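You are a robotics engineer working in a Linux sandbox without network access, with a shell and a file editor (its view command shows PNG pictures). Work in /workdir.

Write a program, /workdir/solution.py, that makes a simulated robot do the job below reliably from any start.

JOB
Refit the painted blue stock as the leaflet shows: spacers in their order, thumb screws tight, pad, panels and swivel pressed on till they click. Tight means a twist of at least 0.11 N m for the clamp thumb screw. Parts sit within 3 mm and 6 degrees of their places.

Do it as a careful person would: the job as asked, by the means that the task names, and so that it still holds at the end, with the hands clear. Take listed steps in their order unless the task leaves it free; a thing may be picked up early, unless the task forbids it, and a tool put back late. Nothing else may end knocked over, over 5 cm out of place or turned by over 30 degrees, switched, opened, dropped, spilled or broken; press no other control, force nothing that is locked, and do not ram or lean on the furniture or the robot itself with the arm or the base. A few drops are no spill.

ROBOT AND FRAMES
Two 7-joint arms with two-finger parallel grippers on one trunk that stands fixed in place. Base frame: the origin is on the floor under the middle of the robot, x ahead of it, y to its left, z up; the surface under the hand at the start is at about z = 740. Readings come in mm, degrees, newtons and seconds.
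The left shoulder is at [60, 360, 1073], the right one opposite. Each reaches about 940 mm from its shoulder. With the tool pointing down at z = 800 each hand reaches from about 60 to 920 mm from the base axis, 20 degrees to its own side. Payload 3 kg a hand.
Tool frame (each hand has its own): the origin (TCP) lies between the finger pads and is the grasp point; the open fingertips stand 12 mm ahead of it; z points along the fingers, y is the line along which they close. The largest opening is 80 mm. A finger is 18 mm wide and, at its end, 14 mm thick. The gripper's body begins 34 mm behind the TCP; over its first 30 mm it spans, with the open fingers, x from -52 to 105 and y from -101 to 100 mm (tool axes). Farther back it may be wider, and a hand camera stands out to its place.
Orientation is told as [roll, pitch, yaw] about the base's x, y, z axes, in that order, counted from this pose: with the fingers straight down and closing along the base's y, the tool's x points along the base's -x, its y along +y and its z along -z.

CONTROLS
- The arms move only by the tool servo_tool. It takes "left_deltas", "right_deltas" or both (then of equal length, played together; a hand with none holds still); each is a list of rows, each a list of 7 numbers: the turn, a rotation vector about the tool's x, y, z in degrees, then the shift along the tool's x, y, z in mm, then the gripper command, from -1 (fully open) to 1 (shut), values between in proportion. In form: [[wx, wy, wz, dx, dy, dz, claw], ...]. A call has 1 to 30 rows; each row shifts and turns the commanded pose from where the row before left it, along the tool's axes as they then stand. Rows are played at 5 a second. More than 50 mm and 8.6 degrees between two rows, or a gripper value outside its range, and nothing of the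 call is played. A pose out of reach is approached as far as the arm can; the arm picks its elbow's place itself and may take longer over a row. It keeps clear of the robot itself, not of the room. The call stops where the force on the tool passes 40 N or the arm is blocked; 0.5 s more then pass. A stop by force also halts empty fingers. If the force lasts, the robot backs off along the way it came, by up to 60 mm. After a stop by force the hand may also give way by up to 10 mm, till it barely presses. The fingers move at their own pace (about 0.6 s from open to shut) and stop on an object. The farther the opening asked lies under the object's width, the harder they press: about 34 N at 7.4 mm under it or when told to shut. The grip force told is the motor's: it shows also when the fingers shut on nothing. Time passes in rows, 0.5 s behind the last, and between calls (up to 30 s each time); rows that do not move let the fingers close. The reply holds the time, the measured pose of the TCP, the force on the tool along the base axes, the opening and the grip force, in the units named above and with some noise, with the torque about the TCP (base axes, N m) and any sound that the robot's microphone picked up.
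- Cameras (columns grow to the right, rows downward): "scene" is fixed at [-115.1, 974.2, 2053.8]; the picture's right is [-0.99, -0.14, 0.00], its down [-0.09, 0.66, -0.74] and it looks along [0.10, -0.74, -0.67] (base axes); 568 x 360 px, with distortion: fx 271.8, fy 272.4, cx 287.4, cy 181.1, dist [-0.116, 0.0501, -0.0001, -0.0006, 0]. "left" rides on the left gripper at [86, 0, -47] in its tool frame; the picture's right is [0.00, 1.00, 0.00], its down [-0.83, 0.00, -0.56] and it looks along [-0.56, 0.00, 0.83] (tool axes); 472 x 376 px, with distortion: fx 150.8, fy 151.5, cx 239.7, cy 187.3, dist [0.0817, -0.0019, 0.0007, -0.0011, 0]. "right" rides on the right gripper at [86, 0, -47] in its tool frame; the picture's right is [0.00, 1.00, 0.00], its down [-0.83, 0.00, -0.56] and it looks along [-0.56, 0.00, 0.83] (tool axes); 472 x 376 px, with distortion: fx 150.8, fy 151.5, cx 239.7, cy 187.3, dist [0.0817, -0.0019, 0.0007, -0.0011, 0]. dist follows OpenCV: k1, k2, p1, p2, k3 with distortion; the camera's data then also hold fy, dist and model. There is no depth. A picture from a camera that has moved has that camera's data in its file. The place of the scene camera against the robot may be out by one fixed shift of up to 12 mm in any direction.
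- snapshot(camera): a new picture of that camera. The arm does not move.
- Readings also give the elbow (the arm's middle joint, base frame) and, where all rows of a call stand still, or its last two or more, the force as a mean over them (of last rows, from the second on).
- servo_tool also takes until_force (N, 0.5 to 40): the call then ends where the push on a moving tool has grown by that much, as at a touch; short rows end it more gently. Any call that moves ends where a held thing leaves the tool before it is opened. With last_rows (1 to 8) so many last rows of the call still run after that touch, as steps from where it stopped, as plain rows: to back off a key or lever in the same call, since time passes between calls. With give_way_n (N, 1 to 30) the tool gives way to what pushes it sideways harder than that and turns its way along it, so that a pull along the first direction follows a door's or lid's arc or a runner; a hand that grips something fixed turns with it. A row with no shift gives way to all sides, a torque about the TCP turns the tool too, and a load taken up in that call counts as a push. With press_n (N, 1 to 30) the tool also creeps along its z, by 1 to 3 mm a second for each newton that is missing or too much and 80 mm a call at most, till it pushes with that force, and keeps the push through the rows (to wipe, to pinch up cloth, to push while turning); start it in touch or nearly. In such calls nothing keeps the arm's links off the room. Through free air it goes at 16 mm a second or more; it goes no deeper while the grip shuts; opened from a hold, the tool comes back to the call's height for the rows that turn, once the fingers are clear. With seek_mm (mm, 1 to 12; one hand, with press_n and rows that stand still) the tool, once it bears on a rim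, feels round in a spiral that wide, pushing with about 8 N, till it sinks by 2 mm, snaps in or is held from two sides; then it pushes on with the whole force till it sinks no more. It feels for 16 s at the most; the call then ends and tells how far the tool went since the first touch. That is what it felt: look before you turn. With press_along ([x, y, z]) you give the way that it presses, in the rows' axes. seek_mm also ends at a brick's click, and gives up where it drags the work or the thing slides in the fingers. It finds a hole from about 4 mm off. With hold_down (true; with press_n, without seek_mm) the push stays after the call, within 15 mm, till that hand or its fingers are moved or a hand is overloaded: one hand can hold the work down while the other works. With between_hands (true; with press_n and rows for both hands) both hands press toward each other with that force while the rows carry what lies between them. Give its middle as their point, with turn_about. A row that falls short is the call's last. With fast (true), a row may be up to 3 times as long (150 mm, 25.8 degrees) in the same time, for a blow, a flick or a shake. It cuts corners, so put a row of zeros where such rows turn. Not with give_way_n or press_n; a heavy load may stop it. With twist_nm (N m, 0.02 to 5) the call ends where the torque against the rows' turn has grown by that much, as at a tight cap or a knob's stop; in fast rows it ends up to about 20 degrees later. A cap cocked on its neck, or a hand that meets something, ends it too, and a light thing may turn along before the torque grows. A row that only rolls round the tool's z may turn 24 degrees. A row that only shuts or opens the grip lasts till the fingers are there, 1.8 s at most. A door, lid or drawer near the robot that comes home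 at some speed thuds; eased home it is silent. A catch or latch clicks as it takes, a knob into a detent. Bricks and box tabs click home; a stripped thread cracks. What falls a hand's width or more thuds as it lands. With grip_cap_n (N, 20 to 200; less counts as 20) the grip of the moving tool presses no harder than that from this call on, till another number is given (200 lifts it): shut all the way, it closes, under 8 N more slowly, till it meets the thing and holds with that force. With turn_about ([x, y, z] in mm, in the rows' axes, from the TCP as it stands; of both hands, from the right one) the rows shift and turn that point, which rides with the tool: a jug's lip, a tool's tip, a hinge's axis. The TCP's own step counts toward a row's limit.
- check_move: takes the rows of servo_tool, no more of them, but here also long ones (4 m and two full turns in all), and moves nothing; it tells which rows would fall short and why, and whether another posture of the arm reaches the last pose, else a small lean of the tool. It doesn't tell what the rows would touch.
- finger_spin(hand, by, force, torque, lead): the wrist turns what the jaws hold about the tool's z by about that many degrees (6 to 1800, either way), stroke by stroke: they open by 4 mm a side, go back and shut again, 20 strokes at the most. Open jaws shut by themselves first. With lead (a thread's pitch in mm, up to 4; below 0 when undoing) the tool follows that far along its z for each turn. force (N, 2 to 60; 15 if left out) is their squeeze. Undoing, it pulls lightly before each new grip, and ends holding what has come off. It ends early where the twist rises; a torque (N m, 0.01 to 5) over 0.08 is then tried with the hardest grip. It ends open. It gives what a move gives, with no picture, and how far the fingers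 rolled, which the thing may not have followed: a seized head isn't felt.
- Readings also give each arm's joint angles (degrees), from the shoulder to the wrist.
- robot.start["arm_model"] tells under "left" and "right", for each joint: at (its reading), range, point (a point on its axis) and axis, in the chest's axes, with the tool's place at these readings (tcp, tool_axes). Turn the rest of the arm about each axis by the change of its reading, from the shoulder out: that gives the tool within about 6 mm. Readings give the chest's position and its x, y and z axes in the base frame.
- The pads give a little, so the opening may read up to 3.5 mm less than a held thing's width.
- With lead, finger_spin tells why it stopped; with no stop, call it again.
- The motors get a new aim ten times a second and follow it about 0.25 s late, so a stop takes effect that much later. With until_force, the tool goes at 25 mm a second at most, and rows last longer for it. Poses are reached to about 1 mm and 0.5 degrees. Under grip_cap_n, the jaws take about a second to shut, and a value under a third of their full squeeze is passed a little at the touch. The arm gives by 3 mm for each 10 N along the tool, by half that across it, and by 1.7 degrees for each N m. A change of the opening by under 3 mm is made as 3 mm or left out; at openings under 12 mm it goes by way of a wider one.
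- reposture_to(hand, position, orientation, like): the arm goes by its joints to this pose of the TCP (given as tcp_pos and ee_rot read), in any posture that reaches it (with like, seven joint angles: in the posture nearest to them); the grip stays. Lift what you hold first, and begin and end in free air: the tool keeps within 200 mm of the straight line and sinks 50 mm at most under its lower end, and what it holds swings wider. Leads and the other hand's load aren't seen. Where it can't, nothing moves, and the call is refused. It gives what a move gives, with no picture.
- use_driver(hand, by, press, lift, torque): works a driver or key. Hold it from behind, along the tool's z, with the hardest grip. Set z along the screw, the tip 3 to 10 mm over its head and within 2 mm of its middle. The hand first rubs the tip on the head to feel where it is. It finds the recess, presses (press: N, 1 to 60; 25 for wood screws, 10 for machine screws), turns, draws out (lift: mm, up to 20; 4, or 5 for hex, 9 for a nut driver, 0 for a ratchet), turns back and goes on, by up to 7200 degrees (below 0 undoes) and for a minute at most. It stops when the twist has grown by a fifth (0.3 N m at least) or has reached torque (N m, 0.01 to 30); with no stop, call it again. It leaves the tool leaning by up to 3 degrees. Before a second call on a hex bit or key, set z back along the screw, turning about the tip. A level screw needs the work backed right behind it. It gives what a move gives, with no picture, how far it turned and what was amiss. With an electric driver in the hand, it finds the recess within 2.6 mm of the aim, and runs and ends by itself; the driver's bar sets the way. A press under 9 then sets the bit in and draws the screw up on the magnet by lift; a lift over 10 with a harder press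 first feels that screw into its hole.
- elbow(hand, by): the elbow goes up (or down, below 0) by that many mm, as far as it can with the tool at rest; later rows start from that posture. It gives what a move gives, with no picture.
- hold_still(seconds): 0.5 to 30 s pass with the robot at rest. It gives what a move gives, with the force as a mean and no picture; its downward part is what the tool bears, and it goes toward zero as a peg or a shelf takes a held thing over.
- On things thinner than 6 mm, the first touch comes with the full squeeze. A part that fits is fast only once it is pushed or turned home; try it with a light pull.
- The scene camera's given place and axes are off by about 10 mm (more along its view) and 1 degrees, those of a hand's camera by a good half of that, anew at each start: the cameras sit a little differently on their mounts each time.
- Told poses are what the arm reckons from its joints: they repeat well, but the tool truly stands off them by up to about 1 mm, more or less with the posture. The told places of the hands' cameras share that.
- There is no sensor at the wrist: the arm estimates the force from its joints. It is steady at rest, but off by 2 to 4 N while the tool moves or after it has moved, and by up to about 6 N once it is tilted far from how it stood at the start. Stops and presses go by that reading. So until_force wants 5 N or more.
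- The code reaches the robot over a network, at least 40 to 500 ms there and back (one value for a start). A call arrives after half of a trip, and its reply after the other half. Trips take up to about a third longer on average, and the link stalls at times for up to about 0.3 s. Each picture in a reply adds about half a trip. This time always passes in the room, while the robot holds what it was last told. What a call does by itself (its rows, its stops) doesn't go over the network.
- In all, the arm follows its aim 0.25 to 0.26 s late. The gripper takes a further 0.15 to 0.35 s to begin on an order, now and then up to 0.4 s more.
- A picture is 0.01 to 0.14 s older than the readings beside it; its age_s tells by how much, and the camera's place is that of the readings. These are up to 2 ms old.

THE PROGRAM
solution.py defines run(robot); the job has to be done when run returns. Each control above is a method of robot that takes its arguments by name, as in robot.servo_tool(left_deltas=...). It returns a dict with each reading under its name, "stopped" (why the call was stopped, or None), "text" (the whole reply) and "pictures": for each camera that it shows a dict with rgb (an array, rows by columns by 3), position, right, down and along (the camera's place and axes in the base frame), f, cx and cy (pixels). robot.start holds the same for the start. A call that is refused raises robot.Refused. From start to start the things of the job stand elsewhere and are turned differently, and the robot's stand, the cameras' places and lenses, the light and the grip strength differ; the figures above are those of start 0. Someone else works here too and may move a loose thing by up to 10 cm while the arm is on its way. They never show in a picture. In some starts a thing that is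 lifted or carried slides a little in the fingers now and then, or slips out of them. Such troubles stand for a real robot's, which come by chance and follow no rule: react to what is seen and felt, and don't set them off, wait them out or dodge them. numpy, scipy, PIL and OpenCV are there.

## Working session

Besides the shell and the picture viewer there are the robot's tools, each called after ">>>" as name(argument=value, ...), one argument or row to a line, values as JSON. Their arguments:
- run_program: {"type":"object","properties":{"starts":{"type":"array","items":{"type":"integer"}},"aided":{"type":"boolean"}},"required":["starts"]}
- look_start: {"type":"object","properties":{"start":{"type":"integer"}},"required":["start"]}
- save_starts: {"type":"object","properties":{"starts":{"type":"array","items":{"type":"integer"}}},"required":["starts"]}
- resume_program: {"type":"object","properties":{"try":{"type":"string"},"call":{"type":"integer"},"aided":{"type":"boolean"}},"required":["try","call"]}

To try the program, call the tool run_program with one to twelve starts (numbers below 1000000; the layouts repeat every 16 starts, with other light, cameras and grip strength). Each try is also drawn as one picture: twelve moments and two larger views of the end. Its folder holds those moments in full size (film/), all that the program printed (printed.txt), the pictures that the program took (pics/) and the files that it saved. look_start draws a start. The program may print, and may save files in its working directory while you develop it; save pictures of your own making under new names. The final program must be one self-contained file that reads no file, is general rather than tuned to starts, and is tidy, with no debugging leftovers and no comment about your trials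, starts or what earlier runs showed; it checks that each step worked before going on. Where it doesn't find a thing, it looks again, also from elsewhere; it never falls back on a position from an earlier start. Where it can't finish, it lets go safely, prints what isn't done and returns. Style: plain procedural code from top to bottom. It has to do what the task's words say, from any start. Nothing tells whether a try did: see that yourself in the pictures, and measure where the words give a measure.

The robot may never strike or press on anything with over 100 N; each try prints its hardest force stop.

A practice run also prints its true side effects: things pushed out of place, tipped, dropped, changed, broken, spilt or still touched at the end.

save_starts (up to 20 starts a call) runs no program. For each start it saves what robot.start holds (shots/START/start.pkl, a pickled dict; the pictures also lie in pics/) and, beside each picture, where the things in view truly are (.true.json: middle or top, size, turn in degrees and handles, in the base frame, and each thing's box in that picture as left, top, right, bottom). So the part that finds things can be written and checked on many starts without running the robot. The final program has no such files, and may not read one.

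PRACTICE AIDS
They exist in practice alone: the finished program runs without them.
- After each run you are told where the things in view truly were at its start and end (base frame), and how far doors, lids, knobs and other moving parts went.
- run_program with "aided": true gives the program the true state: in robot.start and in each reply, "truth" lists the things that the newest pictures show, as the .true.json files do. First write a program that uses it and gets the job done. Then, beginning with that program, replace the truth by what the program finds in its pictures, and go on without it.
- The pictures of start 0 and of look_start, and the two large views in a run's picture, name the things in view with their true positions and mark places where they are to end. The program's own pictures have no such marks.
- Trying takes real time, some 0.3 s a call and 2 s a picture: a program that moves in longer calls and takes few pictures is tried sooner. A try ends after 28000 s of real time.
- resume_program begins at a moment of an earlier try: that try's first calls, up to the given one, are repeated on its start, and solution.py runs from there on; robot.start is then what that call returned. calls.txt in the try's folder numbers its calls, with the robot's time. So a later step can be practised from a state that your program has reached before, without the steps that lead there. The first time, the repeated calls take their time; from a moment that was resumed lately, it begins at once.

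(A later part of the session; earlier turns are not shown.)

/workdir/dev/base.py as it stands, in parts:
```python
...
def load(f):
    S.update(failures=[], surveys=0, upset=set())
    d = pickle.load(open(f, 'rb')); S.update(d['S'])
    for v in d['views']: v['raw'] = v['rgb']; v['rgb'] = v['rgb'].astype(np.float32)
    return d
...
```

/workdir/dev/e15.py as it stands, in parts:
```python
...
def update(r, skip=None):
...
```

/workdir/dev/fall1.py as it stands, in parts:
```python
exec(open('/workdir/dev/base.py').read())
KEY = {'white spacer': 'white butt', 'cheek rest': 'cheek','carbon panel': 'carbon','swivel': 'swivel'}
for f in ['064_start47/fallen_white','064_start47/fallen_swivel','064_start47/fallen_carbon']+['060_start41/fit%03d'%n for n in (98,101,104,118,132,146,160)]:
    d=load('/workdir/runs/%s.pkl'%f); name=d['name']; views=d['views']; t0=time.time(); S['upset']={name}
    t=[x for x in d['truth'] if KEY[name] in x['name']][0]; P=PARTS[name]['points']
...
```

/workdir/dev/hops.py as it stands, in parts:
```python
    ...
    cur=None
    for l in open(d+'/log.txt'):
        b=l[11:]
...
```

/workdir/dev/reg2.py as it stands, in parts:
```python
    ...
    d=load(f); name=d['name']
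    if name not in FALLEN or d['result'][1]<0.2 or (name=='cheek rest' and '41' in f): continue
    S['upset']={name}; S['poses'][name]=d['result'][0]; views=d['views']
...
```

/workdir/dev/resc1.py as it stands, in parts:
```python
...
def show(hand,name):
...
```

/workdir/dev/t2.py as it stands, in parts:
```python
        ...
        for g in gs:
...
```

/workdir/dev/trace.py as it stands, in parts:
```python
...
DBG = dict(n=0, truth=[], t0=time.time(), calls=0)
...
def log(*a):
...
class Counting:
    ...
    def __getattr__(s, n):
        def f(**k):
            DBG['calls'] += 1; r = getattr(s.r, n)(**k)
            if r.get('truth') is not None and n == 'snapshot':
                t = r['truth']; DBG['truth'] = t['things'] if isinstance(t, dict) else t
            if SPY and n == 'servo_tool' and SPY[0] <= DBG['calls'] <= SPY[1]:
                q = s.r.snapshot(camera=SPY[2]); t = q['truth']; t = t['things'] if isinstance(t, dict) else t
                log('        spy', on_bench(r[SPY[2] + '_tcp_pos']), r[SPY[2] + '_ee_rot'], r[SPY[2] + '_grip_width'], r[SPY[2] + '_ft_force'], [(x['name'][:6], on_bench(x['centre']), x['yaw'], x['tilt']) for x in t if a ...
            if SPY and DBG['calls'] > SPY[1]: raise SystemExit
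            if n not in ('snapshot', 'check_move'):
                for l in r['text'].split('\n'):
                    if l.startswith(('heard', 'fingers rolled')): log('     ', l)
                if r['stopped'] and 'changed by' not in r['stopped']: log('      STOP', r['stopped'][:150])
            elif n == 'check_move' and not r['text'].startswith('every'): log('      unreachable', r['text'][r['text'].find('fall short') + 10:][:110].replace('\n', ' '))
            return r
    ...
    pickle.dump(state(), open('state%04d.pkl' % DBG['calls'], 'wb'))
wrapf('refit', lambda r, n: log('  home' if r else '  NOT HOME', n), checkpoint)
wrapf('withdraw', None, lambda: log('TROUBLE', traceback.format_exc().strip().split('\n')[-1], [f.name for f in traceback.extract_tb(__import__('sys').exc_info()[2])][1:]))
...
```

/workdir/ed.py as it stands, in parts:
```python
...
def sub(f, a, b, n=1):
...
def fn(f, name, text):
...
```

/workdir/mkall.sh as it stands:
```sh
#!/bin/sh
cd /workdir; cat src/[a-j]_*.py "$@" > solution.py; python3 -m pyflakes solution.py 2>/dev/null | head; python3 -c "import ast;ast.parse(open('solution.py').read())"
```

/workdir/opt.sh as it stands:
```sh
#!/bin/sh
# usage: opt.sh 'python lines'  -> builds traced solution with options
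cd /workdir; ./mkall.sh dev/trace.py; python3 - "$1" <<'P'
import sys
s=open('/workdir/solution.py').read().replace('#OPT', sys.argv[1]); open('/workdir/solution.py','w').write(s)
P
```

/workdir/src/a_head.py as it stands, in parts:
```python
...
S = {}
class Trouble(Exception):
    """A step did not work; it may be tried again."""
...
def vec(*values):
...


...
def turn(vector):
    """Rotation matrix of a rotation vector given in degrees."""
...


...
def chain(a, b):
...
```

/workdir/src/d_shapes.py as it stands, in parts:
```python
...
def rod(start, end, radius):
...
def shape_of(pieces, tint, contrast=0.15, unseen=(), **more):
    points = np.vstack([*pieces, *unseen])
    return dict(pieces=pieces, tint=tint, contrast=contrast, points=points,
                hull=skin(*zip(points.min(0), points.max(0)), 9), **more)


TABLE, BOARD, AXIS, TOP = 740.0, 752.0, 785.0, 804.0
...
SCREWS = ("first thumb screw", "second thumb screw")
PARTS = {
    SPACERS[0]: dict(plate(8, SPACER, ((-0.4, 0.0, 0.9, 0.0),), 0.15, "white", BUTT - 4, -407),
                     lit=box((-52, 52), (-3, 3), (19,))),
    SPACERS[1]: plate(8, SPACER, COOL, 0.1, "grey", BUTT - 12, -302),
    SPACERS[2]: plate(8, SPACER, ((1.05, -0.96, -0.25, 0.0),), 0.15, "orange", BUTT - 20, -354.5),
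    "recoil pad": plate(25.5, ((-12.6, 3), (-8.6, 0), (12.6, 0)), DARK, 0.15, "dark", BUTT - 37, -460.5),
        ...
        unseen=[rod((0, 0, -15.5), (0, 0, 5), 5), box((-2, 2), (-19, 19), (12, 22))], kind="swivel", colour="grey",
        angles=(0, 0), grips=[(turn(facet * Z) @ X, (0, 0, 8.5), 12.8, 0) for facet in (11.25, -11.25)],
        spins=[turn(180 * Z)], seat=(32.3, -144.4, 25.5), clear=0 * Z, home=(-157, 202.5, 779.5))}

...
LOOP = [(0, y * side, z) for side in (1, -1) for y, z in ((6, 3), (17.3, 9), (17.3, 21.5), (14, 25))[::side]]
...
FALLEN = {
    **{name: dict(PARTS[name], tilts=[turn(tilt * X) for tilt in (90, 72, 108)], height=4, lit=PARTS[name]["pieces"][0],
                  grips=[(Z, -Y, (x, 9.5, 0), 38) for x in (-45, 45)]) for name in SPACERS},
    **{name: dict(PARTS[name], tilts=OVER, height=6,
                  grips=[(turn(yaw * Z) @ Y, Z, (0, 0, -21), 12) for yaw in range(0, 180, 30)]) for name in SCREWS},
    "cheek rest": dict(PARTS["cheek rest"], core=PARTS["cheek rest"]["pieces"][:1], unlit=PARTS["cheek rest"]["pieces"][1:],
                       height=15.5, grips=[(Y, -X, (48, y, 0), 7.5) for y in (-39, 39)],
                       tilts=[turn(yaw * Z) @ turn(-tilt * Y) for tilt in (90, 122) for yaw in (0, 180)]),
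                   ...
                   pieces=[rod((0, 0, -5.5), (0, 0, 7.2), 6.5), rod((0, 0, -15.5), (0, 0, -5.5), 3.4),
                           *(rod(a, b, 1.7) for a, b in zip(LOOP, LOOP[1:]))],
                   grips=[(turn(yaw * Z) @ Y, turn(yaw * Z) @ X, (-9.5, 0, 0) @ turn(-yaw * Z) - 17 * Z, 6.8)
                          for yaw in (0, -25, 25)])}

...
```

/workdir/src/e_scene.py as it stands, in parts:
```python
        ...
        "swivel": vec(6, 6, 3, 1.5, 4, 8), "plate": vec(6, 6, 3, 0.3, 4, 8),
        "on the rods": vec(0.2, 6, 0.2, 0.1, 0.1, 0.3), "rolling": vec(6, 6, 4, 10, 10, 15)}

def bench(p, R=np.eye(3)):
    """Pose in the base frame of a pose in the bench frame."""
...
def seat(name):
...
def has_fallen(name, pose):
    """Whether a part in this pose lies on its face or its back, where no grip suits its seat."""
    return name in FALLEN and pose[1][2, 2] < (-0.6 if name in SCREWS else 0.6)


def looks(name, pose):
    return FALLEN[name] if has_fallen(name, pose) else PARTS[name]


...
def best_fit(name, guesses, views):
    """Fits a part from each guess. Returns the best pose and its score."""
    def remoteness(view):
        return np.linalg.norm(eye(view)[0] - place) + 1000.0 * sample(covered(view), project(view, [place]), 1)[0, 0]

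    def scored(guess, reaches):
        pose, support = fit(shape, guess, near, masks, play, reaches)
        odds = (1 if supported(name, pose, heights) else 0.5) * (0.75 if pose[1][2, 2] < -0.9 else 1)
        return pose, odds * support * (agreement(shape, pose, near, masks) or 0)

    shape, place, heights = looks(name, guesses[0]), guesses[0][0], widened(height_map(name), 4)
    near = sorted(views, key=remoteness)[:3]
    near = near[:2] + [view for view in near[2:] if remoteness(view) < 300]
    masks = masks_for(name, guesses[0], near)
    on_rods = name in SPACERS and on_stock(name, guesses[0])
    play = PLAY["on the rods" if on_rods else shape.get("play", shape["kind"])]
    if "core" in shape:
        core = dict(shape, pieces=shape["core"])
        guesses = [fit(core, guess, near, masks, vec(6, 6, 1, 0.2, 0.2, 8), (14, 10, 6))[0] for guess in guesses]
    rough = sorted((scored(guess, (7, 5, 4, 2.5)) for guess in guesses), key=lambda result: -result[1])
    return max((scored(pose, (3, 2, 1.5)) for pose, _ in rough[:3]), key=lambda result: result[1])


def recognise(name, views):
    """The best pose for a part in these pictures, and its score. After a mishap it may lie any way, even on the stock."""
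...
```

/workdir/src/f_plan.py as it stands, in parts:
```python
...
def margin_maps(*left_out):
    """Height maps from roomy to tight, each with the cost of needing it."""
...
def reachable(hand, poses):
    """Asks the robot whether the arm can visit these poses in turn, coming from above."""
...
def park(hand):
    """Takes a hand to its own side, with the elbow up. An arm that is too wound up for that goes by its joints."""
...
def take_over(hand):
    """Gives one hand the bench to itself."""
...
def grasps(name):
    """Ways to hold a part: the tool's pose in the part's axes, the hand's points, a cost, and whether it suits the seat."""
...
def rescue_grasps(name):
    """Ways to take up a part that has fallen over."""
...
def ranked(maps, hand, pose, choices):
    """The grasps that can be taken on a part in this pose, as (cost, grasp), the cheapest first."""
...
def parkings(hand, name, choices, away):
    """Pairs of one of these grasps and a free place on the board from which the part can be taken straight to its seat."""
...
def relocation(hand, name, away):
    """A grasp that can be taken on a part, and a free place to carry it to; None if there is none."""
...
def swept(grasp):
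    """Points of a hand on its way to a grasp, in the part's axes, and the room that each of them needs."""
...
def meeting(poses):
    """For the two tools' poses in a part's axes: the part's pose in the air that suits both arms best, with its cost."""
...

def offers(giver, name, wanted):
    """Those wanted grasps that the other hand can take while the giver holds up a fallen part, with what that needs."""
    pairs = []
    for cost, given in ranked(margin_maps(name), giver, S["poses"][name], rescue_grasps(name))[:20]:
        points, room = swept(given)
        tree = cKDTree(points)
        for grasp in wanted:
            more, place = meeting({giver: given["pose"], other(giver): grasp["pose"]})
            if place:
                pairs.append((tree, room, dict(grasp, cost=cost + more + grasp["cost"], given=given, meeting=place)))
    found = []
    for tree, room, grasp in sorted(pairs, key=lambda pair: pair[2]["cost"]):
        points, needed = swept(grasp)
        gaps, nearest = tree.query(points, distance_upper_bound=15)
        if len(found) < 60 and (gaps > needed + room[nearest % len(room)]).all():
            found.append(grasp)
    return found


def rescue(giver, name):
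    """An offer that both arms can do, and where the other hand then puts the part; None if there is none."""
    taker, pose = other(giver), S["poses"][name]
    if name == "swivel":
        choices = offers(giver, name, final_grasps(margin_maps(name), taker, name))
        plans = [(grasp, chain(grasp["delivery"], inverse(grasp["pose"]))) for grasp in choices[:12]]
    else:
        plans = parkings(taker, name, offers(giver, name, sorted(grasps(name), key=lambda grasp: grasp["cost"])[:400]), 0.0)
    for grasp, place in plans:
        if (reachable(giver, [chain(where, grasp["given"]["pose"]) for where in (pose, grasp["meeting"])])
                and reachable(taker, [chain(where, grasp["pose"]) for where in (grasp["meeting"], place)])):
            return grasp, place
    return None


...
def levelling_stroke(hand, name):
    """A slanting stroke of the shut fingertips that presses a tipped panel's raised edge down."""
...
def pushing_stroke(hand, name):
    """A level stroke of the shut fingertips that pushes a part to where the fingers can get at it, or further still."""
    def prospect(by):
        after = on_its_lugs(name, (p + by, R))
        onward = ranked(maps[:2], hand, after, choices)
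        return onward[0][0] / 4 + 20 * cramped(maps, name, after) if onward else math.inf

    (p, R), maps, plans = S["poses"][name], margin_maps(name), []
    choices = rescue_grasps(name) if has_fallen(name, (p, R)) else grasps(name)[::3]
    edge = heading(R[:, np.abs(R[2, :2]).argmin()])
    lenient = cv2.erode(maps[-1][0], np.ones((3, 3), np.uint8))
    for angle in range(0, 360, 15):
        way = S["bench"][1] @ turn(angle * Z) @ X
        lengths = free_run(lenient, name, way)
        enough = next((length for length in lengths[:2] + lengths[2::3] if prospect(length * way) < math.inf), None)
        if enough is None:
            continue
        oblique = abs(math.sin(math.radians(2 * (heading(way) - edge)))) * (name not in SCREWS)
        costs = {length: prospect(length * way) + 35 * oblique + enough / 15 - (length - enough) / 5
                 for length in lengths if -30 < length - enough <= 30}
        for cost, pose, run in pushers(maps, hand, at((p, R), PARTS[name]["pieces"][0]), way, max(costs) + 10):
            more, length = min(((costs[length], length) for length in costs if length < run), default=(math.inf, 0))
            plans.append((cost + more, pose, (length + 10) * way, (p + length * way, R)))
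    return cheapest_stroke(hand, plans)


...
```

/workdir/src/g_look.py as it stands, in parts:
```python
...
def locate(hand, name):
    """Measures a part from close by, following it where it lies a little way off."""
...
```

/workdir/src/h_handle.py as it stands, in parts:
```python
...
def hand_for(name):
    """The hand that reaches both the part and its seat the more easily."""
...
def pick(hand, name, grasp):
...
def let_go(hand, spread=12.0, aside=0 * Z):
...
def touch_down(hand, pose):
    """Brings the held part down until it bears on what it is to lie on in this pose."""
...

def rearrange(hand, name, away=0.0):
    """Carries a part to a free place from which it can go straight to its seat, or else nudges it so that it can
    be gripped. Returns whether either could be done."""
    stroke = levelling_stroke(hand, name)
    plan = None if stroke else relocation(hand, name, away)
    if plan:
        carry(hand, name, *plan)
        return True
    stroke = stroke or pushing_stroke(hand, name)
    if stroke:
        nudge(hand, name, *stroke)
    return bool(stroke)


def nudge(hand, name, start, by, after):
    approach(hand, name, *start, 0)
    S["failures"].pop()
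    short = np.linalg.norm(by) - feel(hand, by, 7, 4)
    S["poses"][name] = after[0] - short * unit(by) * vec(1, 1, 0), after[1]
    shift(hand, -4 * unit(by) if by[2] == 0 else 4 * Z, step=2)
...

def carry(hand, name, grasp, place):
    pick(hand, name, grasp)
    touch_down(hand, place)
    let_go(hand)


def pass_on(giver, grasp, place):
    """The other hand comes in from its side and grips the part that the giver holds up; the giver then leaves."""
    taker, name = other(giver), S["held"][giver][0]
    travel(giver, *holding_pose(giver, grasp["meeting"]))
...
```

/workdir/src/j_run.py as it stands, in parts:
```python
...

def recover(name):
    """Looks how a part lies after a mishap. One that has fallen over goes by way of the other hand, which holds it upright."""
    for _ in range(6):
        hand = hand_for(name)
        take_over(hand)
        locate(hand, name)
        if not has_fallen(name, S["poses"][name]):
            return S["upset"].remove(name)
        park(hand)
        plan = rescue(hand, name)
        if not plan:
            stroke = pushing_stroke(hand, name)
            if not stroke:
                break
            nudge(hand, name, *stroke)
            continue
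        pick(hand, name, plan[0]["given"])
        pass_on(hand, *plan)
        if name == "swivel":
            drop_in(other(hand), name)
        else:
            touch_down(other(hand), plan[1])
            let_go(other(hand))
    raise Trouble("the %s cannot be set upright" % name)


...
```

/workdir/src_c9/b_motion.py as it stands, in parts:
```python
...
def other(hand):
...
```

View /workdir/v/a.png

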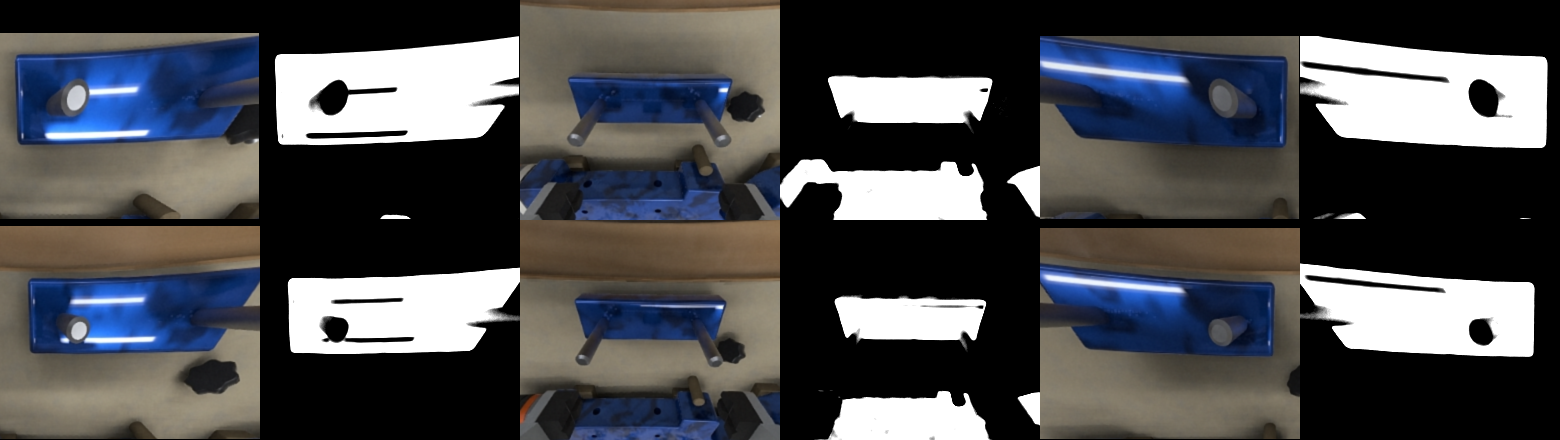

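```bash
cd /workdir && python3 - <<'E'
from ed import *
sub('d','''unlit=PARTS["cheek rest"]["pieces"][1:],
                       height=15.5, grips''','''play="flat", height=15.5,
                       unlit=[rod((46, y, 0), (63.3, y, 0), 3.9) for y in (-39, 39)],
                       grips''')
sub('e','''"rolling": vec(6, 6, 4, 10, 10, 15)}''','''"flat": vec(6, 6, 1, 0.2, 0.2, 8), "rolling": vec(6, 6, 4, 10, 10, 15)}''')
sub('e','''near, masks, vec(6, 6, 1, 0.2, 0.2, 8), (14, 10, 6))''','''near, masks, play, (14, 10, 6))''')
E
python3 dev/t2.py | awk '/cand/{printf "\n%s: ",$1;next}{printf "%s@%s ",$1,$3}'; echo; python3 dev/fall1.py | tail -7; cat > dev/t3.py <<'E'
exec(open('/workdir/dev/resc1.py').read().split("if __name__")[0])
for n in (12,43):
    d=load('/workdir/runs/065_start41/fit%03d.pkl'%n); name=d['name']; views=d['views']; S['upset']={name}
    S['poses'][name]=recognise(name,views)[0]; print(S['poses'][name][1])
    show('right',name)
E
python3 dev/t3.py
```

```text
12: 0.62@90 0.62@90 0.17@122 0.29@122 
16: 0.38@90 0.38@90 0.34@122 0.09@122 
20: 0.38@90 0.38@90 0.43@122 0.35@122 
24: 0.49@90 0.49@90 0.46@122 0.37@122 
39: 0.43@90 0.43@90 0.25@121 0.30@122 
43: 0.63@90 0.63@90 0.29@122 0.29@122 
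62: 0.51@90 0.51@90 0.26@122 0.34@122 
cheek rest 0.64 err [ 0.6   0.79 -0.23] tilt 121 122 2 s
cheek rest 0.54 err [ 1.78  1.02 -0.7 ] tilt 122 122 1 s
cheek rest 0.58 err [ 1.74  0.87 -1.08] tilt 122 122 2 s
cheek rest 0.56 err [ 1.36  0.78 -0.94] tilt 122 122 2 s
cheek rest 0.54 err [ 1.29  1.25 -1.02] tilt 122 122 1 s
cheek rest 0.52 err [ 1.55  1.35 -0.46] tilt 122 122 1 s
cheek rest 0.59 err [ 1.78  1.56 -1.12] tilt 122 122 2 s
[[-0.   -0.01 -1.  ]
 [-0.01  1.   -0.01]
 [ 1.    0.01 -0.  ]]
cheek rest right [-143.09  -38.8   767.66] giver grasps 144 offers 0 of 324 12 12 s
    stroke ((array([498.93,   3.87, 766.  ]), array([[-1.,  0.,  0.],
       [ 0.,  1.,  0.],
       [ 0.,  0., -1.]])), array([50.  , -0.12,  0.  ]), (array([572.13,   3.68, 767.66]), array([[-0.  , -0.01, -1.  ],
       [-0.01,  1.  , -0.01],
       [ 1.  ,  0.01, -0.  ]])))
[[-0.   -0.26 -0.97]
 [-0.    0.97 -0.26]
 [ 1.    0.   -0.  ]]
cheek rest right [-188.38  -41.67  768.3 ] giver grasps 146 offers 0 of 324 11 13 s
    stroke ((array([454.84,  -7.47, 766.  ]), array([[-0.97, -0.26,  0.  ],
       [-0.26,  0.97,  0.  ],
       [ 0.  ,  0.  , -1.  ]])), array([48.33, 12.83,  0.  ]), (array([525.49,  11.27, 768.3 ]), array([[-0.  , -0.26, -0.97],
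       [-0.  ,  0.97, -0.26],
       [ 1.  ,  0.  , -0.  ]])))
```

```bash
cd /workdir && python3 - <<'E'
from ed import *
fn('f','offers','''
def offers(giver, name, wanted):
    """Those wanted grasps that the other hand can take while the giver holds up a fallen part, with what that needs."""
    styles, pairs, found = set(), [], []
    for cost, given in ranked(margin_maps(name), giver, S["poses"][name], rescue_grasps(name)):
        if given["style"] not in styles:
            styles.add(given["style"])
            points, room = swept(given)
            tree = cKDTree(points)
            for grasp in wanted:
                more, place = meeting({giver: given["pose"], other(giver): grasp["pose"]})
                if place:
                    pairs.append((tree, room, dict(grasp, cost=cost + more + grasp["cost"], given=given, meeting=place)))
    for tree, room, grasp in sorted(pairs, key=lambda pair: pair[2]["cost"]):
        points, needed = swept(grasp)
        gaps, nearest = tree.query(points, distance_upper_bound=15)
        if (gaps > needed + room[nearest % len(room)]).all():
            found.append(grasp)
        if len(found) >= 100:
            break
    return found
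''')
sub('f','''points=points,
                                  cost=abs(angle) / 10 + back + 1.5 * (14 - spare)))''','''points=points,
                                  cost=abs(angle) / 10 + back + 1.5 * (14 - spare), style=(*centre, *y, angle)))''')
sub('f','''key=lambda grasp: grasp["cost"])[:400]), 0.0)''','''key=lambda grasp: grasp["cost"])[:250]), 0.0)''')
E
sed -i 's/\[:400\]/[:250]/' dev/resc1.py; python3 dev/t3.py | grep -v "^ *\[" ; cat > dev/t4.py <<'E'
exec(open('/workdir/dev/resc1.py').read().split("if __name__")[0])
d=load('/workdir/runs/064_start47/fallen_carbon.pkl')
for n in ('swivel','rubber panel','carbon panel',*SCREWS): S['poses'].pop(n,None)
for name in ('carbon panel','rubber panel',SCREWS[0],'swivel'):
  for yaw,xy in ((20,(-130,-100)),(110,(-20,215)),(-100,(-130,40))):
    F=FALLEN[name]; R=turn(yaw*Z)@F['tilts'][0]
    S['poses'][name]=bench(vec(*xy,BOARD+F['height']),R); show(hand_for(name),name)
  del S['poses'][name]
E
python3 dev/t4.py | cut -c1-200 | grep -v "^ *\["
```

```text
cheek rest right [-143.09  -38.8   767.66] giver grasps 144 offers 100 of 324 6 8 s
     right [ 48. -39.   0.] 7.5 z [-0.71  0.    0.71] lean (array([58.46, 33.75, -0.  ]), -60.00000000000001) wrist 77
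     left [0.75 0.   4.  ] 30.6 z [ 0.  0. -1.] lean (array([-58.46, -33.75,   0.  ]), 29.999999999999996) wrist 59
     cost 23.4 place [-120.  -55.  771.]
cheek rest right [-188.38  -41.67  768.3 ] giver grasps 146 offers 100 of 324 6 7 s
     right [48. 39.  0.] 7.5 z [-0.87  0.    0.5 ] lean (array([60., -0.,  0.]), 90.0) wrist -73
     left [0.75 0.   4.  ] 30.6 z [ 0.  0. -1.] lean (array([-60.,  -0.,   0.]), 0.0) wrist 21
     cost 17.2 place [-120.  -80.  771.]
carbon panel left [-130. -100.  761.] giver grasps 0 offers 0 of 3796 1 1 s
    stroke None
carbon panel left [-20. 215. 761.] giver grasps 14 offers 100 of 3796 1 10 s
     left [  0.   -38.    -7.76] 31 z [0.   0.5  0.87] lean (array([-75.,  -0.,   0.]), -90.0) wrist -73
     right [ 0.   0.  11.5] 31 z [ 0.  0. -1.] lean (array([75., -0.,  0.]), 90.0) wrist -72
     cost 25.4 place [-120.   70.  760.]
carbon panel left [-130.   40.  761.] giver grasps 44 offers 100 of 3796 1 13 s
     left [  0.  -36.   -4.3] 31 z [0. 0. 1.] lean (array([-75.,  -0.,   0.]), -90.0) wrist -72
     right [ 0.   0.  11.5] 31 z [ 0.   -0.5  -0.87] lean (array([75., -0.,  0.]), 90.0) wrist -72
     cost 17.9 place [-140.   70.  760.]
rubber panel left [-130. -100.  764.] giver grasps 0 offers 0 of 4368 1 1 s
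    stroke None
rubber panel left [-20. 215. 764.] giver grasps 16 offers 38 of 4368 0 18 s
     left [-14.    0.   -1.3] 37 z [0. 0. 1.] lean (array([-75.,  -0.,   0.]), 0.0) wrist 20
     right [ 0.  0. 12.] 56.5 z [ 0.   -0.5  -0.87] lean (array([75., -0.,  0.]), 90.0) wrist -72
     cost 17.3 place [-120.  145.  760.]
rubber panel left [-130.   40.  764.] giver grasps 2 offers 1 of 4368 0 23 s
     left [ 0.   -1.04 -5.16] 56.5 z [0.   0.26 0.97] lean (array([-73.39,  -0.  ,   0.  ]), -24.146108451304922) wrist -5
     right [ 0.  0. 12.] 37 z [-0.5   0.   -0.87] lean (array([73.39,  0.  , -0.  ]), 118.18678543201354) wrist -100
     cost 52.6 place [-140.   45.  760.]
first thumb screw left [-130. -100.  758.] giver grasps 0 offers 0 of 6908 1 5 s
    stroke None
first thumb screw left [-20. 215. 758.] giver grasps 204 offers 100 of 6908 7 24 s
     left [  0.   0. -21.] 12 z [0. 0. 1.] lean (array([-56.25,  -0.  ,   0.  ]), 1.2722218725854067e-14) wrist 20
     right [0. 0. 0.] 25.5 z [-0.92  0.   -0.38] lean (array([56.25, -0.  ,  0.  ]), 90.0) wrist -68
     cost 9.7 place [-120.     95.    766.51]
first thumb screw left [-130.   40.  758.] giver grasps 162 offers 96 of 6908 8 18 s
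     left [  0.   0. -21.] 12 z [0. 0. 1.] lean (array([-56.25,  -0.  ,   0.  ]), 1.2722218725854067e-14) wrist 20
     right [0. 0. 0.] 25.5 z [-0.92  0.   -0.38] lean (array([56.25, -0.  ,  0.  ]), 90.0) wrist -68
     cost 11.5 place [-140.     45.    766.51]
swivel left [-130. -100.  759.] giver grasps 0 offers 0 of 520 0 0 s
    stroke None
swivel left [-20. 215. 759.] giver grasps 2 offers 0 of 520 0 0 s
    stroke ((array([577.68, 306.3 , 766.  ]), array([[-0.26,  0.97,  0.  ],
swivel left [-130.   40.  759.] giver grasps 0 offers 0 of 520 0 0 s
    stroke ((array([514.39, 120.98, 772.46]), array([[-0.97,  0.26,  0.  ],
```

```bash
cd /workdir && grep -H "has slipped" runs/*/log.txt | sed 's/<run_path>.Trouble: the//; s/\/log.txt//; s/runs\///' | sed "s/'f', //g; s/'refit', //; s/'bring', //" | cut -c1-170; grep -l "left the tool" runs/*/log.txt | wc -l; ls runs | wc -l
```

```text
042_start5: 225   243 TROUBLE  grey spacer has slipped ['bring_spacer', 'slide_in', 'level', 'touch_down', 'travel', 'check_grip']
045_start4: 292   318 TROUBLE  orange spacer has slipped ['bring_spacer', 'slide_in', 'level', 'touch_down', 'check_grip']
051_start11: 759   912 TROUBLE  cheek rest has slipped ['bring_cheek_rest', 'slide_in', 'level', 'touch_down', 'travel', 'check_grip']
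051_start14: 376   420 TROUBLE  recoil pad has slipped ['bring_pad', 'level', 'touch_down', 'travel', 'check_grip']
053_start26: 372   451 TROUBLE  orange spacer has slipped ['bring_spacer', 'slide_in', 'level', 'touch_down', 'travel', 'check_grip']
057_start23: 421   500 TROUBLE  recoil pad has slipped ['bring_pad', 'level', 'touch_down', 'travel', 'check_grip']
057_start23: 970  1467 TROUBLE  rubber panel has slipped ['drop_in', 'travel', 'check_grip']
057_start25: 392   426 TROUBLE  recoil pad has slipped ['bring_pad', 'level', 'touch_down', 'check_grip']
057_start33: 192   218 TROUBLE  white spacer has slipped ['bring_spacer', 'slide_in', 'level', 'touch_down', 'travel', 'check_grip']
060_start41: 575   797 TROUBLE  cheek rest has slipped ['bring_cheek_rest', 'slide_in', 'level', 'touch_down', 'travel', 'check_grip']
060_start44: 726  1101 TROUBLE  second thumb screw has slipped ['drop_in', 'fetch', 'rearrange', 'carry', 'pick', 'check_grip']
12
132
```

```bash
cd /workdir && python3 - <<'E'
from ed import *
sub('d','''        angles=(0, 0), grips=[(turn(facet * Z) @ X, (0, 0, 8.5), 12.8, 0) for facet in (11.25, -11.25)],
''','''        angles=(-45, 45), grips=[(turn(facet * Z) @ X, (0, 0, 8.5), 12.8, 0) for facet in (11.25, -11.25)]
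        + [(turn(roll * Z) @ Y, (0, 0, z), 37, 30) for roll in (0, 15, -15) for z in (17, 22)],
''')
sub('d','''                           *(rod(a, b, 1.7) for a, b in zip(LOOP, LOOP[1:]))],
                   grips=[(turn(yaw * Z) @ Y, turn(yaw * Z) @ X, (-9.5, 0, 0) @ turn(-yaw * Z) - 17 * Z, 6.8)
                          for yaw in (0, -25, 25)])}''','''                           *(rod(a, b, 1.7) for a, b in zip(LOOP, LOOP[1:]))])}''')
sub('e','''def looks(name, pose):''','''def needs_turning(name, pose):
    """A swivel that has fallen over can still be taken to its seat by its loop; other parts cannot."""
    return has_fallen(name, pose) and name != "swivel"


def looks(name, pose):''')
sub('e','''    """Whether a part in this pose lies on its face or its back, where no grip suits its seat."""
''','')
fn('f','rescue','''
def rescue(giver, name):
    """An offer that both arms can do, and where the other hand then puts the part; None if there is none."""
    taker, pose = other(giver), S["poses"][name]
    wanted = sorted(grasps(name), key=lambda grasp: grasp["cost"])[:250]
    for grasp, place in parkings(taker, name, offers(giver, name, wanted), 0.0):
        if (reachable(giver, [chain(where, grasp["given"]["pose"]) for where in (pose, grasp["meeting"])])
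                and reachable(taker, [chain(where, grasp["pose"]) for where in (grasp["meeting"], place)])):
            return grasp, place
    return None
''')
sub('f','''rescue_grasps(name) if has_fallen(name, (p, R))''','''rescue_grasps(name) if needs_turning(name, (p, R))''')
fn('j','recover','''
def recover(name):
    """Looks how a part lies after a mishap, and sets it upright if it has fallen over."""
    for _ in range(6):
        hand = hand_for(name)
        take_over(hand)
        locate(hand, name)
        if not has_fallen(name, S["poses"][name]):
            S["upset"].remove(name)
        if not needs_turning(name, S["poses"][name]):
            return
        if not rearrange(hand, name):
            break
    raise Trouble("the %s cannot be set upright" % name)
''')
fn('h','rearrange','''
def rearrange(hand, name, away=0.0):
    """Carries a part to a free place from which it can go straight to its seat, or else nudges it so that it can
    be gripped. One that has fallen over goes by way of the other hand. Returns whether any of this could be done."""
    plan = stroke = None
    if needs_turning(name, S["poses"][name]):
        park(hand)
        plan = rescue(hand, name)
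    elif name != "swivel":
        stroke = levelling_stroke(hand, name)
        plan = None if stroke else relocation(hand, name, away)
    if plan:
        carry(hand, name, *plan)
        return True
    stroke = stroke or pushing_stroke(hand, name)
    if stroke:
        nudge(hand, name, *stroke)
    return bool(stroke)
''')
fn('h','carry','''
def carry(hand, name, grasp, place):
    pick(hand, name, grasp.get("given", grasp))
    if "given" in grasp:
        pass_on(hand, grasp, place)
        hand = other(hand)
    touch_down(hand, place)
    let_go(hand)
''')
sub('/workdir/dev/trace.py', "log('      unreachable', r['text']", "DBG.get('last') != r['text'][:60] and not DBG.update(last=r['text'][:60]) and log('      unreachable', r['text']")
E
cat > lg.sh.new <<'E'
E
rm lg.sh.new; cat lg.sh; ./opt.sh "RESUME=['060_start41/state0577']; UPSET={'cheek rest'}; ORDER=('cheek rest',); MAXTRY=2"
```

```text
#!/bin/sh
d=$(ls -d /workdir/runs/*start$1/ | tail -1); cut -c1-${2:-200} ${d}log.txt
```

>>> resume_program(
  try="060_start41",
  call=577,
  aided=true,
)

```text
start 41: the program ran to its end; ended at 1106 s after 194 calls; force stops 0; side effects: none; picture: runs/066_start41/film.png
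truly, at the start (base frame, mm): white butt spacer middle [685.0, -364.0, 771.0], turned 0.0 degrees; grey butt spacer middle [685.0, -259.0, 771.0], turned 0.0 degrees; orange butt spacer middle [685.0, -312.0, 771.0], turned 0.0 degrees; blue cheek rest middle [503.0, -279.0, 771.0], turned -100.0 degrees; black recoil pad middle [685.0, -418.0, 771.0], turned 0.0 degrees; clamp thumb screw middle [647.0, 413.0, 753.0], turned -7.0 degrees; clamp thumb screw middle [470.0, 35.0, 754.0], turned 132.0 degrees; carbon side panel middle [780.0, 280.0, 755.0], turned 31.0 degrees; rubber grip panel middle [482.0, 393.0, 757.0], turned -21.0 degrees; push button swivel middle [519.0, 245.0, 784.0], turned 0.0 degrees; blue butt stock middle [676.0, 42.0, 785.0], turned -90.0 degrees; beige work board middle [630.0, -30.0, 764.0], turned -90.0 degrees
truly, at the end (base frame, mm): white butt spacer middle [678.0, -127.0, 784.0], turned 0.0 degrees; grey butt spacer middle [679.0, -135.0, 784.0], turned 0.0 degrees; orange butt spacer middle [679.0, -143.0, 784.0], turned 0.0 degrees; blue cheek rest middle [640.0, -30.0, 785.0], turned -90.0 degrees; black recoil pad middle [679.0, -160.0, 785.0], turned 0.0 degrees; clamp thumb screw middle [647.0, 413.0, 753.0], turned -7.0 degrees; clamp thumb screw middle [551.0, 96.0, 762.0], turned 92.0 degrees; carbon side panel middle [781.0, 280.0, 755.0], turned 32.0 degrees; push button swivel middle [520.0, 246.0, 784.0], turned 0.0 degrees; blue butt stock middle [677.0, 45.0, 785.0], turned -90.0 degrees; beige work board middle [630.0, -29.0, 764.0], turned -90.0 degrees; stock leaflet middle [963.0, -43.0, 873.0], turned -95.0 degrees
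done
```

```bash
cd /workdir && ./lg.sh 41 200 | head -50
```

```text
 577   799 PART cheek rest real 0
 577   799   recover cheek rest
 589   811    fit cheek rest score -0.00 at [-141.7  -91.   765.3] yaw 0.3 tilt 3.5 | err [ 65.7 -12.3 -25. ] true yaw -90.0 tilt 122 pics [1]
 589   811    fit cheek rest score 0.19 at [-172.1  -77.7  773. ] yaw 180.0 tilt 13.1 | err [-12.7   1.  -10.5] true yaw -90.0 tilt 122 pics [1]
 589   811    fit cheek rest score 0.61 at [-169.9  -77.8  767.8] yaw 179.9 tilt 121.5 | err [ 0.4  0.8 -0.4] true yaw -90.0 tilt 122 pics [1]
 605   830    fit cheek rest score 0.59 at [-168.6  -78.6  768.7] yaw 179.5 tilt 121.6 | err [1.7 0.2 0.5] true yaw -90.0 tilt 122 pics [4]
 605   830    fit cheek rest score 0.34 at [-174.8  -76.6  768.1] yaw -0.1 tilt 1.1 | err [ 32.8   2.  -21.3] true yaw -90.0 tilt 122 pics [4]
 605   830    fit cheek rest score 0.61 at [-168.6  -78.   769.3] yaw 179.6 tilt 123.4 | err [1.1 0.7 0.7] true yaw -90.0 tilt 122 pics [4]
 609   838   carry cheek rest to [-120.  -80.  771.] yaw 180
 609   838   pick right cheek rest cost 3.0 lean [-0.2 -3.4] yaw -180 at [48. 39.  0.] cant None
 613   854     shut on 7.9 miss [ 0.1 -0.2  0.2] F [-1.4  1.  -1.4] J [10.2, 30.6, 28.8, 125.2, -35.2, 29.4, -113.5]
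 614   857    picked w 7.9
 614   857   pass_on right taker at [0.8 0.  4. ] z [ 0.  0. -1.] to [-120.  -80.  771.]
 622   876     shut on 31.0 miss [-0.2  0.7 -0.1] F [ 0.9 -1.6 -1.4] J [18.8, 9.0, 10.3, 133.3, 90.7, 48.0, -44.9]
 627   891   passed [18.8, 9.1, 10.3, 133.3, 90.8, 47.9, -45.0] [-19.5, -17.5, -0.3, 148.9, 0.1, 48.5, -20.1]
 630   898    inhand cheek rest shift [0. 0. 0.] turn [0. 0. 0.] w 30.7 at [-119.4  -80.6  834.2] yaw 89.8 tilt 0.1 | err [ 0.8 -0.7 -1.8] true yaw 0.0 tilt 1 pic 8
 636   909      feel left [ -0.  -0. -21.] went 15.6 at [-119.8  -79.2  774.4] F [ 1.3 -1.2  0.2] stop
 654   936    fit cheek rest score 0.47 at [-118.9  -78.4  770.3] yaw 90.0 tilt 0.0 | err [ 1.2  0.5 -0.7] true yaw 0.0 tilt 0 pics [9]
 654   936    fit cheek rest score 0.47 at [-118.9  -78.4  770.3] yaw 90.0 tilt 0.0 | err [ 1.2  0.5 -0.7] true yaw 0.0 tilt 0 pics [9]
 654   936    fit cheek rest score 0.35 at [-118.7  -76.9  770. ] yaw 90.0 tilt 122.1 | err [ 1.4 -9.4 19.7] true yaw 0.0 tilt 0 pics [9]
 666   953    stock [  1.7   3.8 784.9] yaw 0.1 err [ 0.   1.  -0.1] yaw 0.0
 678   965    fit cheek rest score 0.47 at [-119.3  -78.4  770.3] yaw 90.0 tilt 0.7 | err [ 0.8  0.6 -0.4] true yaw 0.0 tilt 0 pics [15]
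 679   965   pick right cheek rest cost 7.0 lean [ 0.7 -0.1] yaw -180 at [0.8 0.  4. ] cant 0
 688   983     shut on 30.7 miss [-0.3 -0.4  0. ] F [-2.   1.6  0.6] J [-10.4, 48.0, 43.1, 113.2, -51.2, 39.5, -114.5]
 689   985    picked w 30.7
 692   990    inhand cheek rest shift [0. 0. 0.] turn [0. 0. 0.] w 30.7 at [-112.9  -71.5  835. ] yaw 0.2 tilt 0.1 | err [-0.4 -1.9 -0. ] true yaw -90.0 tilt 1 pic 19
 697   999      feel right [ -0.  -0. -21.] went 15.3 at [-111.4  -70.8  774.7] F [-1.7 -0.5  0. ] stop
 698  1001      press right 12 at [-111.6  -70.7  774.3] F [-1.8  0.7  8.5]
 701  1006      feel right [11.5  0.   0. ] went 2.2 at [-107.5  -71.2  787.8] F [-1.6  0.4 -2.7] stop
 704  1009      feel right [11.5  0.   0. ] went 2.2 at [-107.5  -70.1  788.1] F [-3.   0.2 -2.6] stop
 711  1017      feel right [11.5  0.   0. ] went 2.0 at [-107.7  -71.8  789.4] F [-4.1  1.3 -3. ] stop
 718  1025      feel right [11.5  0.   0. ] went 2.0 at [-107.7  -69.7  786.6] F [-4.   2.1 -1.7] stop
 722  1030      feel right [11.5  0.   0. ] went 3.1 at [-106.6  -72.3  787. ] F [-5.1  0.5 -1.2] stop
 727  1037      feel right [11.5  0.   0. ] went 2.2 at [-107.5  -70.9  785.8] F [-4.3  1.2 -2.5] stop
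 734  1046      feel right [11.5  0.   0. ] went 9.3 at [-100.4  -73.3  788.1] F [-1.9  1.  -2.7] stop
 735  1049      feel right [35.   0.1  0.1] went 20.1 at [-80.3 -72.8 787.9] F [-2.1  1.1 -2.6] stop
 745  1066      feel right [45.3  0.1  0.1] went 12.5 at [-106.   -70.8  771. ] F [-1.4 -1.4 -1.1] stop
 747  1070      feel right [44.9  0.1  0.1] went 11.4 at [-94.6 -70.3 774.4] F [-1.  -1.1 -0.5] stop
 749  1074      feel right [31.6  0.1  0.1] went 3.9 at [-93.7 -70.5 772.4] F [-1.3 -0.5 -1.2] stop
 751  1078      feel right [31.9  0.1  0.1] went 10.0 at [-83.7 -70.7 775.3] F [-1.9 -1.3 -2.8] stop
 767  1097    stock [  2.6   3.8 785. ] yaw -0.2 err [0.9 1.1 0. ] yaw 0.0
 767  1097   home cheek rest
 770  1106 END real 158
 771  1106 FINAL cheek rest [ 0.3 -0.5  0. ] yaw 0.0 tilt 1
```

```bash
cd /workdir && sed "s/if name not in FALLEN or/if name != 'cheek rest' or/" dev/reg2.py > dev/reg3.py && (python3 dev/reg3.py '0[45]*' > /tmp/r3.txt 2>&1 &); ./opt.sh "RESUME=['064_start47/state0238']; UPSET={'white spacer','swivel','carbon panel'}; ORDER=('white spacer','carbon panel','swivel'); MAXTRY=3"
```

```text
(no output)
```

>>> resume_program(
  try="064_start47",
  call=238,
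  aided=true,
)

```text
start 47: the program ran to its end; ended at 1000 s after 555 calls; force stops 0; side effects: none; picture: runs/067_start47/film.png
truly, at the start (base frame, mm): white butt spacer middle [635.0, -314.0, 771.0], turned 0.0 degrees; grey butt spacer middle [635.0, -209.0, 771.0], turned 0.0 degrees; orange butt spacer middle [635.0, -262.0, 771.0], turned 0.0 degrees; blue cheek rest middle [480.0, 9.0, 771.0], turned 118.0 degrees; black recoil pad middle [635.0, -368.0, 771.0], turned 0.0 degrees; clamp thumb screw middle [592.0, 301.0, 766.0], turned -168.0 degrees; clamp thumb screw middle [504.0, 348.0, 766.0], turned -15.0 degrees; carbon side panel middle [746.0, 376.0, 755.0], turned 41.0 degrees; rubber grip panel middle [484.0, 162.0, 762.0], turned 160.0 degrees; push button swivel middle [469.0, 295.0, 784.0], turned 0.0 degrees; blue butt stock middle [626.0, 93.0, 785.0], turned -90.0 degrees; beige work board middle [580.0, 20.0, 764.0], turned -90.0 degrees; stock leaflet middle [908.0, 17.0, 873.0], turned -84.0 degrees
truly, at the end (base frame, mm): white butt spacer middle [629.0, -78.0, 784.0], turned -180.0 degrees; grey butt spacer middle [635.0, -209.0, 771.0], turned 0.0 degrees; orange butt spacer middle [635.0, -262.0, 771.0], turned 0.0 degrees; blue cheek rest middle [453.0, -10.0, 771.0], turned 123.0 degrees; black recoil pad middle [635.0, -368.0, 771.0], turned 0.0 degrees; clamp thumb screw middle [592.0, 301.0, 766.0], turned -168.0 degrees; clamp thumb screw middle [504.0, 348.0, 766.0], turned -15.0 degrees; carbon side panel middle [651.0, 47.0, 805.0], turned -90.0 degrees; rubber grip panel middle [685.0, 262.0, 762.0], turned 45.0 degrees; push button swivel middle [510.0, 165.0, 759.0],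 turned 19.0 degrees; blue butt stock middle [627.0, 94.0, 785.0], turned -90.0 degrees; beige work board middle [580.0, 20.0, 764.0], turned -90.0 degrees; brass rod guide middle [715.0, 545.0, 767.0], turned -90.0 degrees; stock leaflet middle [908.0, 17.0, 873.0], turned -84.0 degrees; wooden rod handle middle [860.0, 495.0, 811.0], turned -90.0 degrees; yellow spout cap middle [810.0, 565.0, 772.0], turned -90.0 degrees
trying again: the swivel cannot be gripped for its seat
trying again: the swivel cannot be gripped for its seat
trying again: the swivel cannot be gripped for its seat
```

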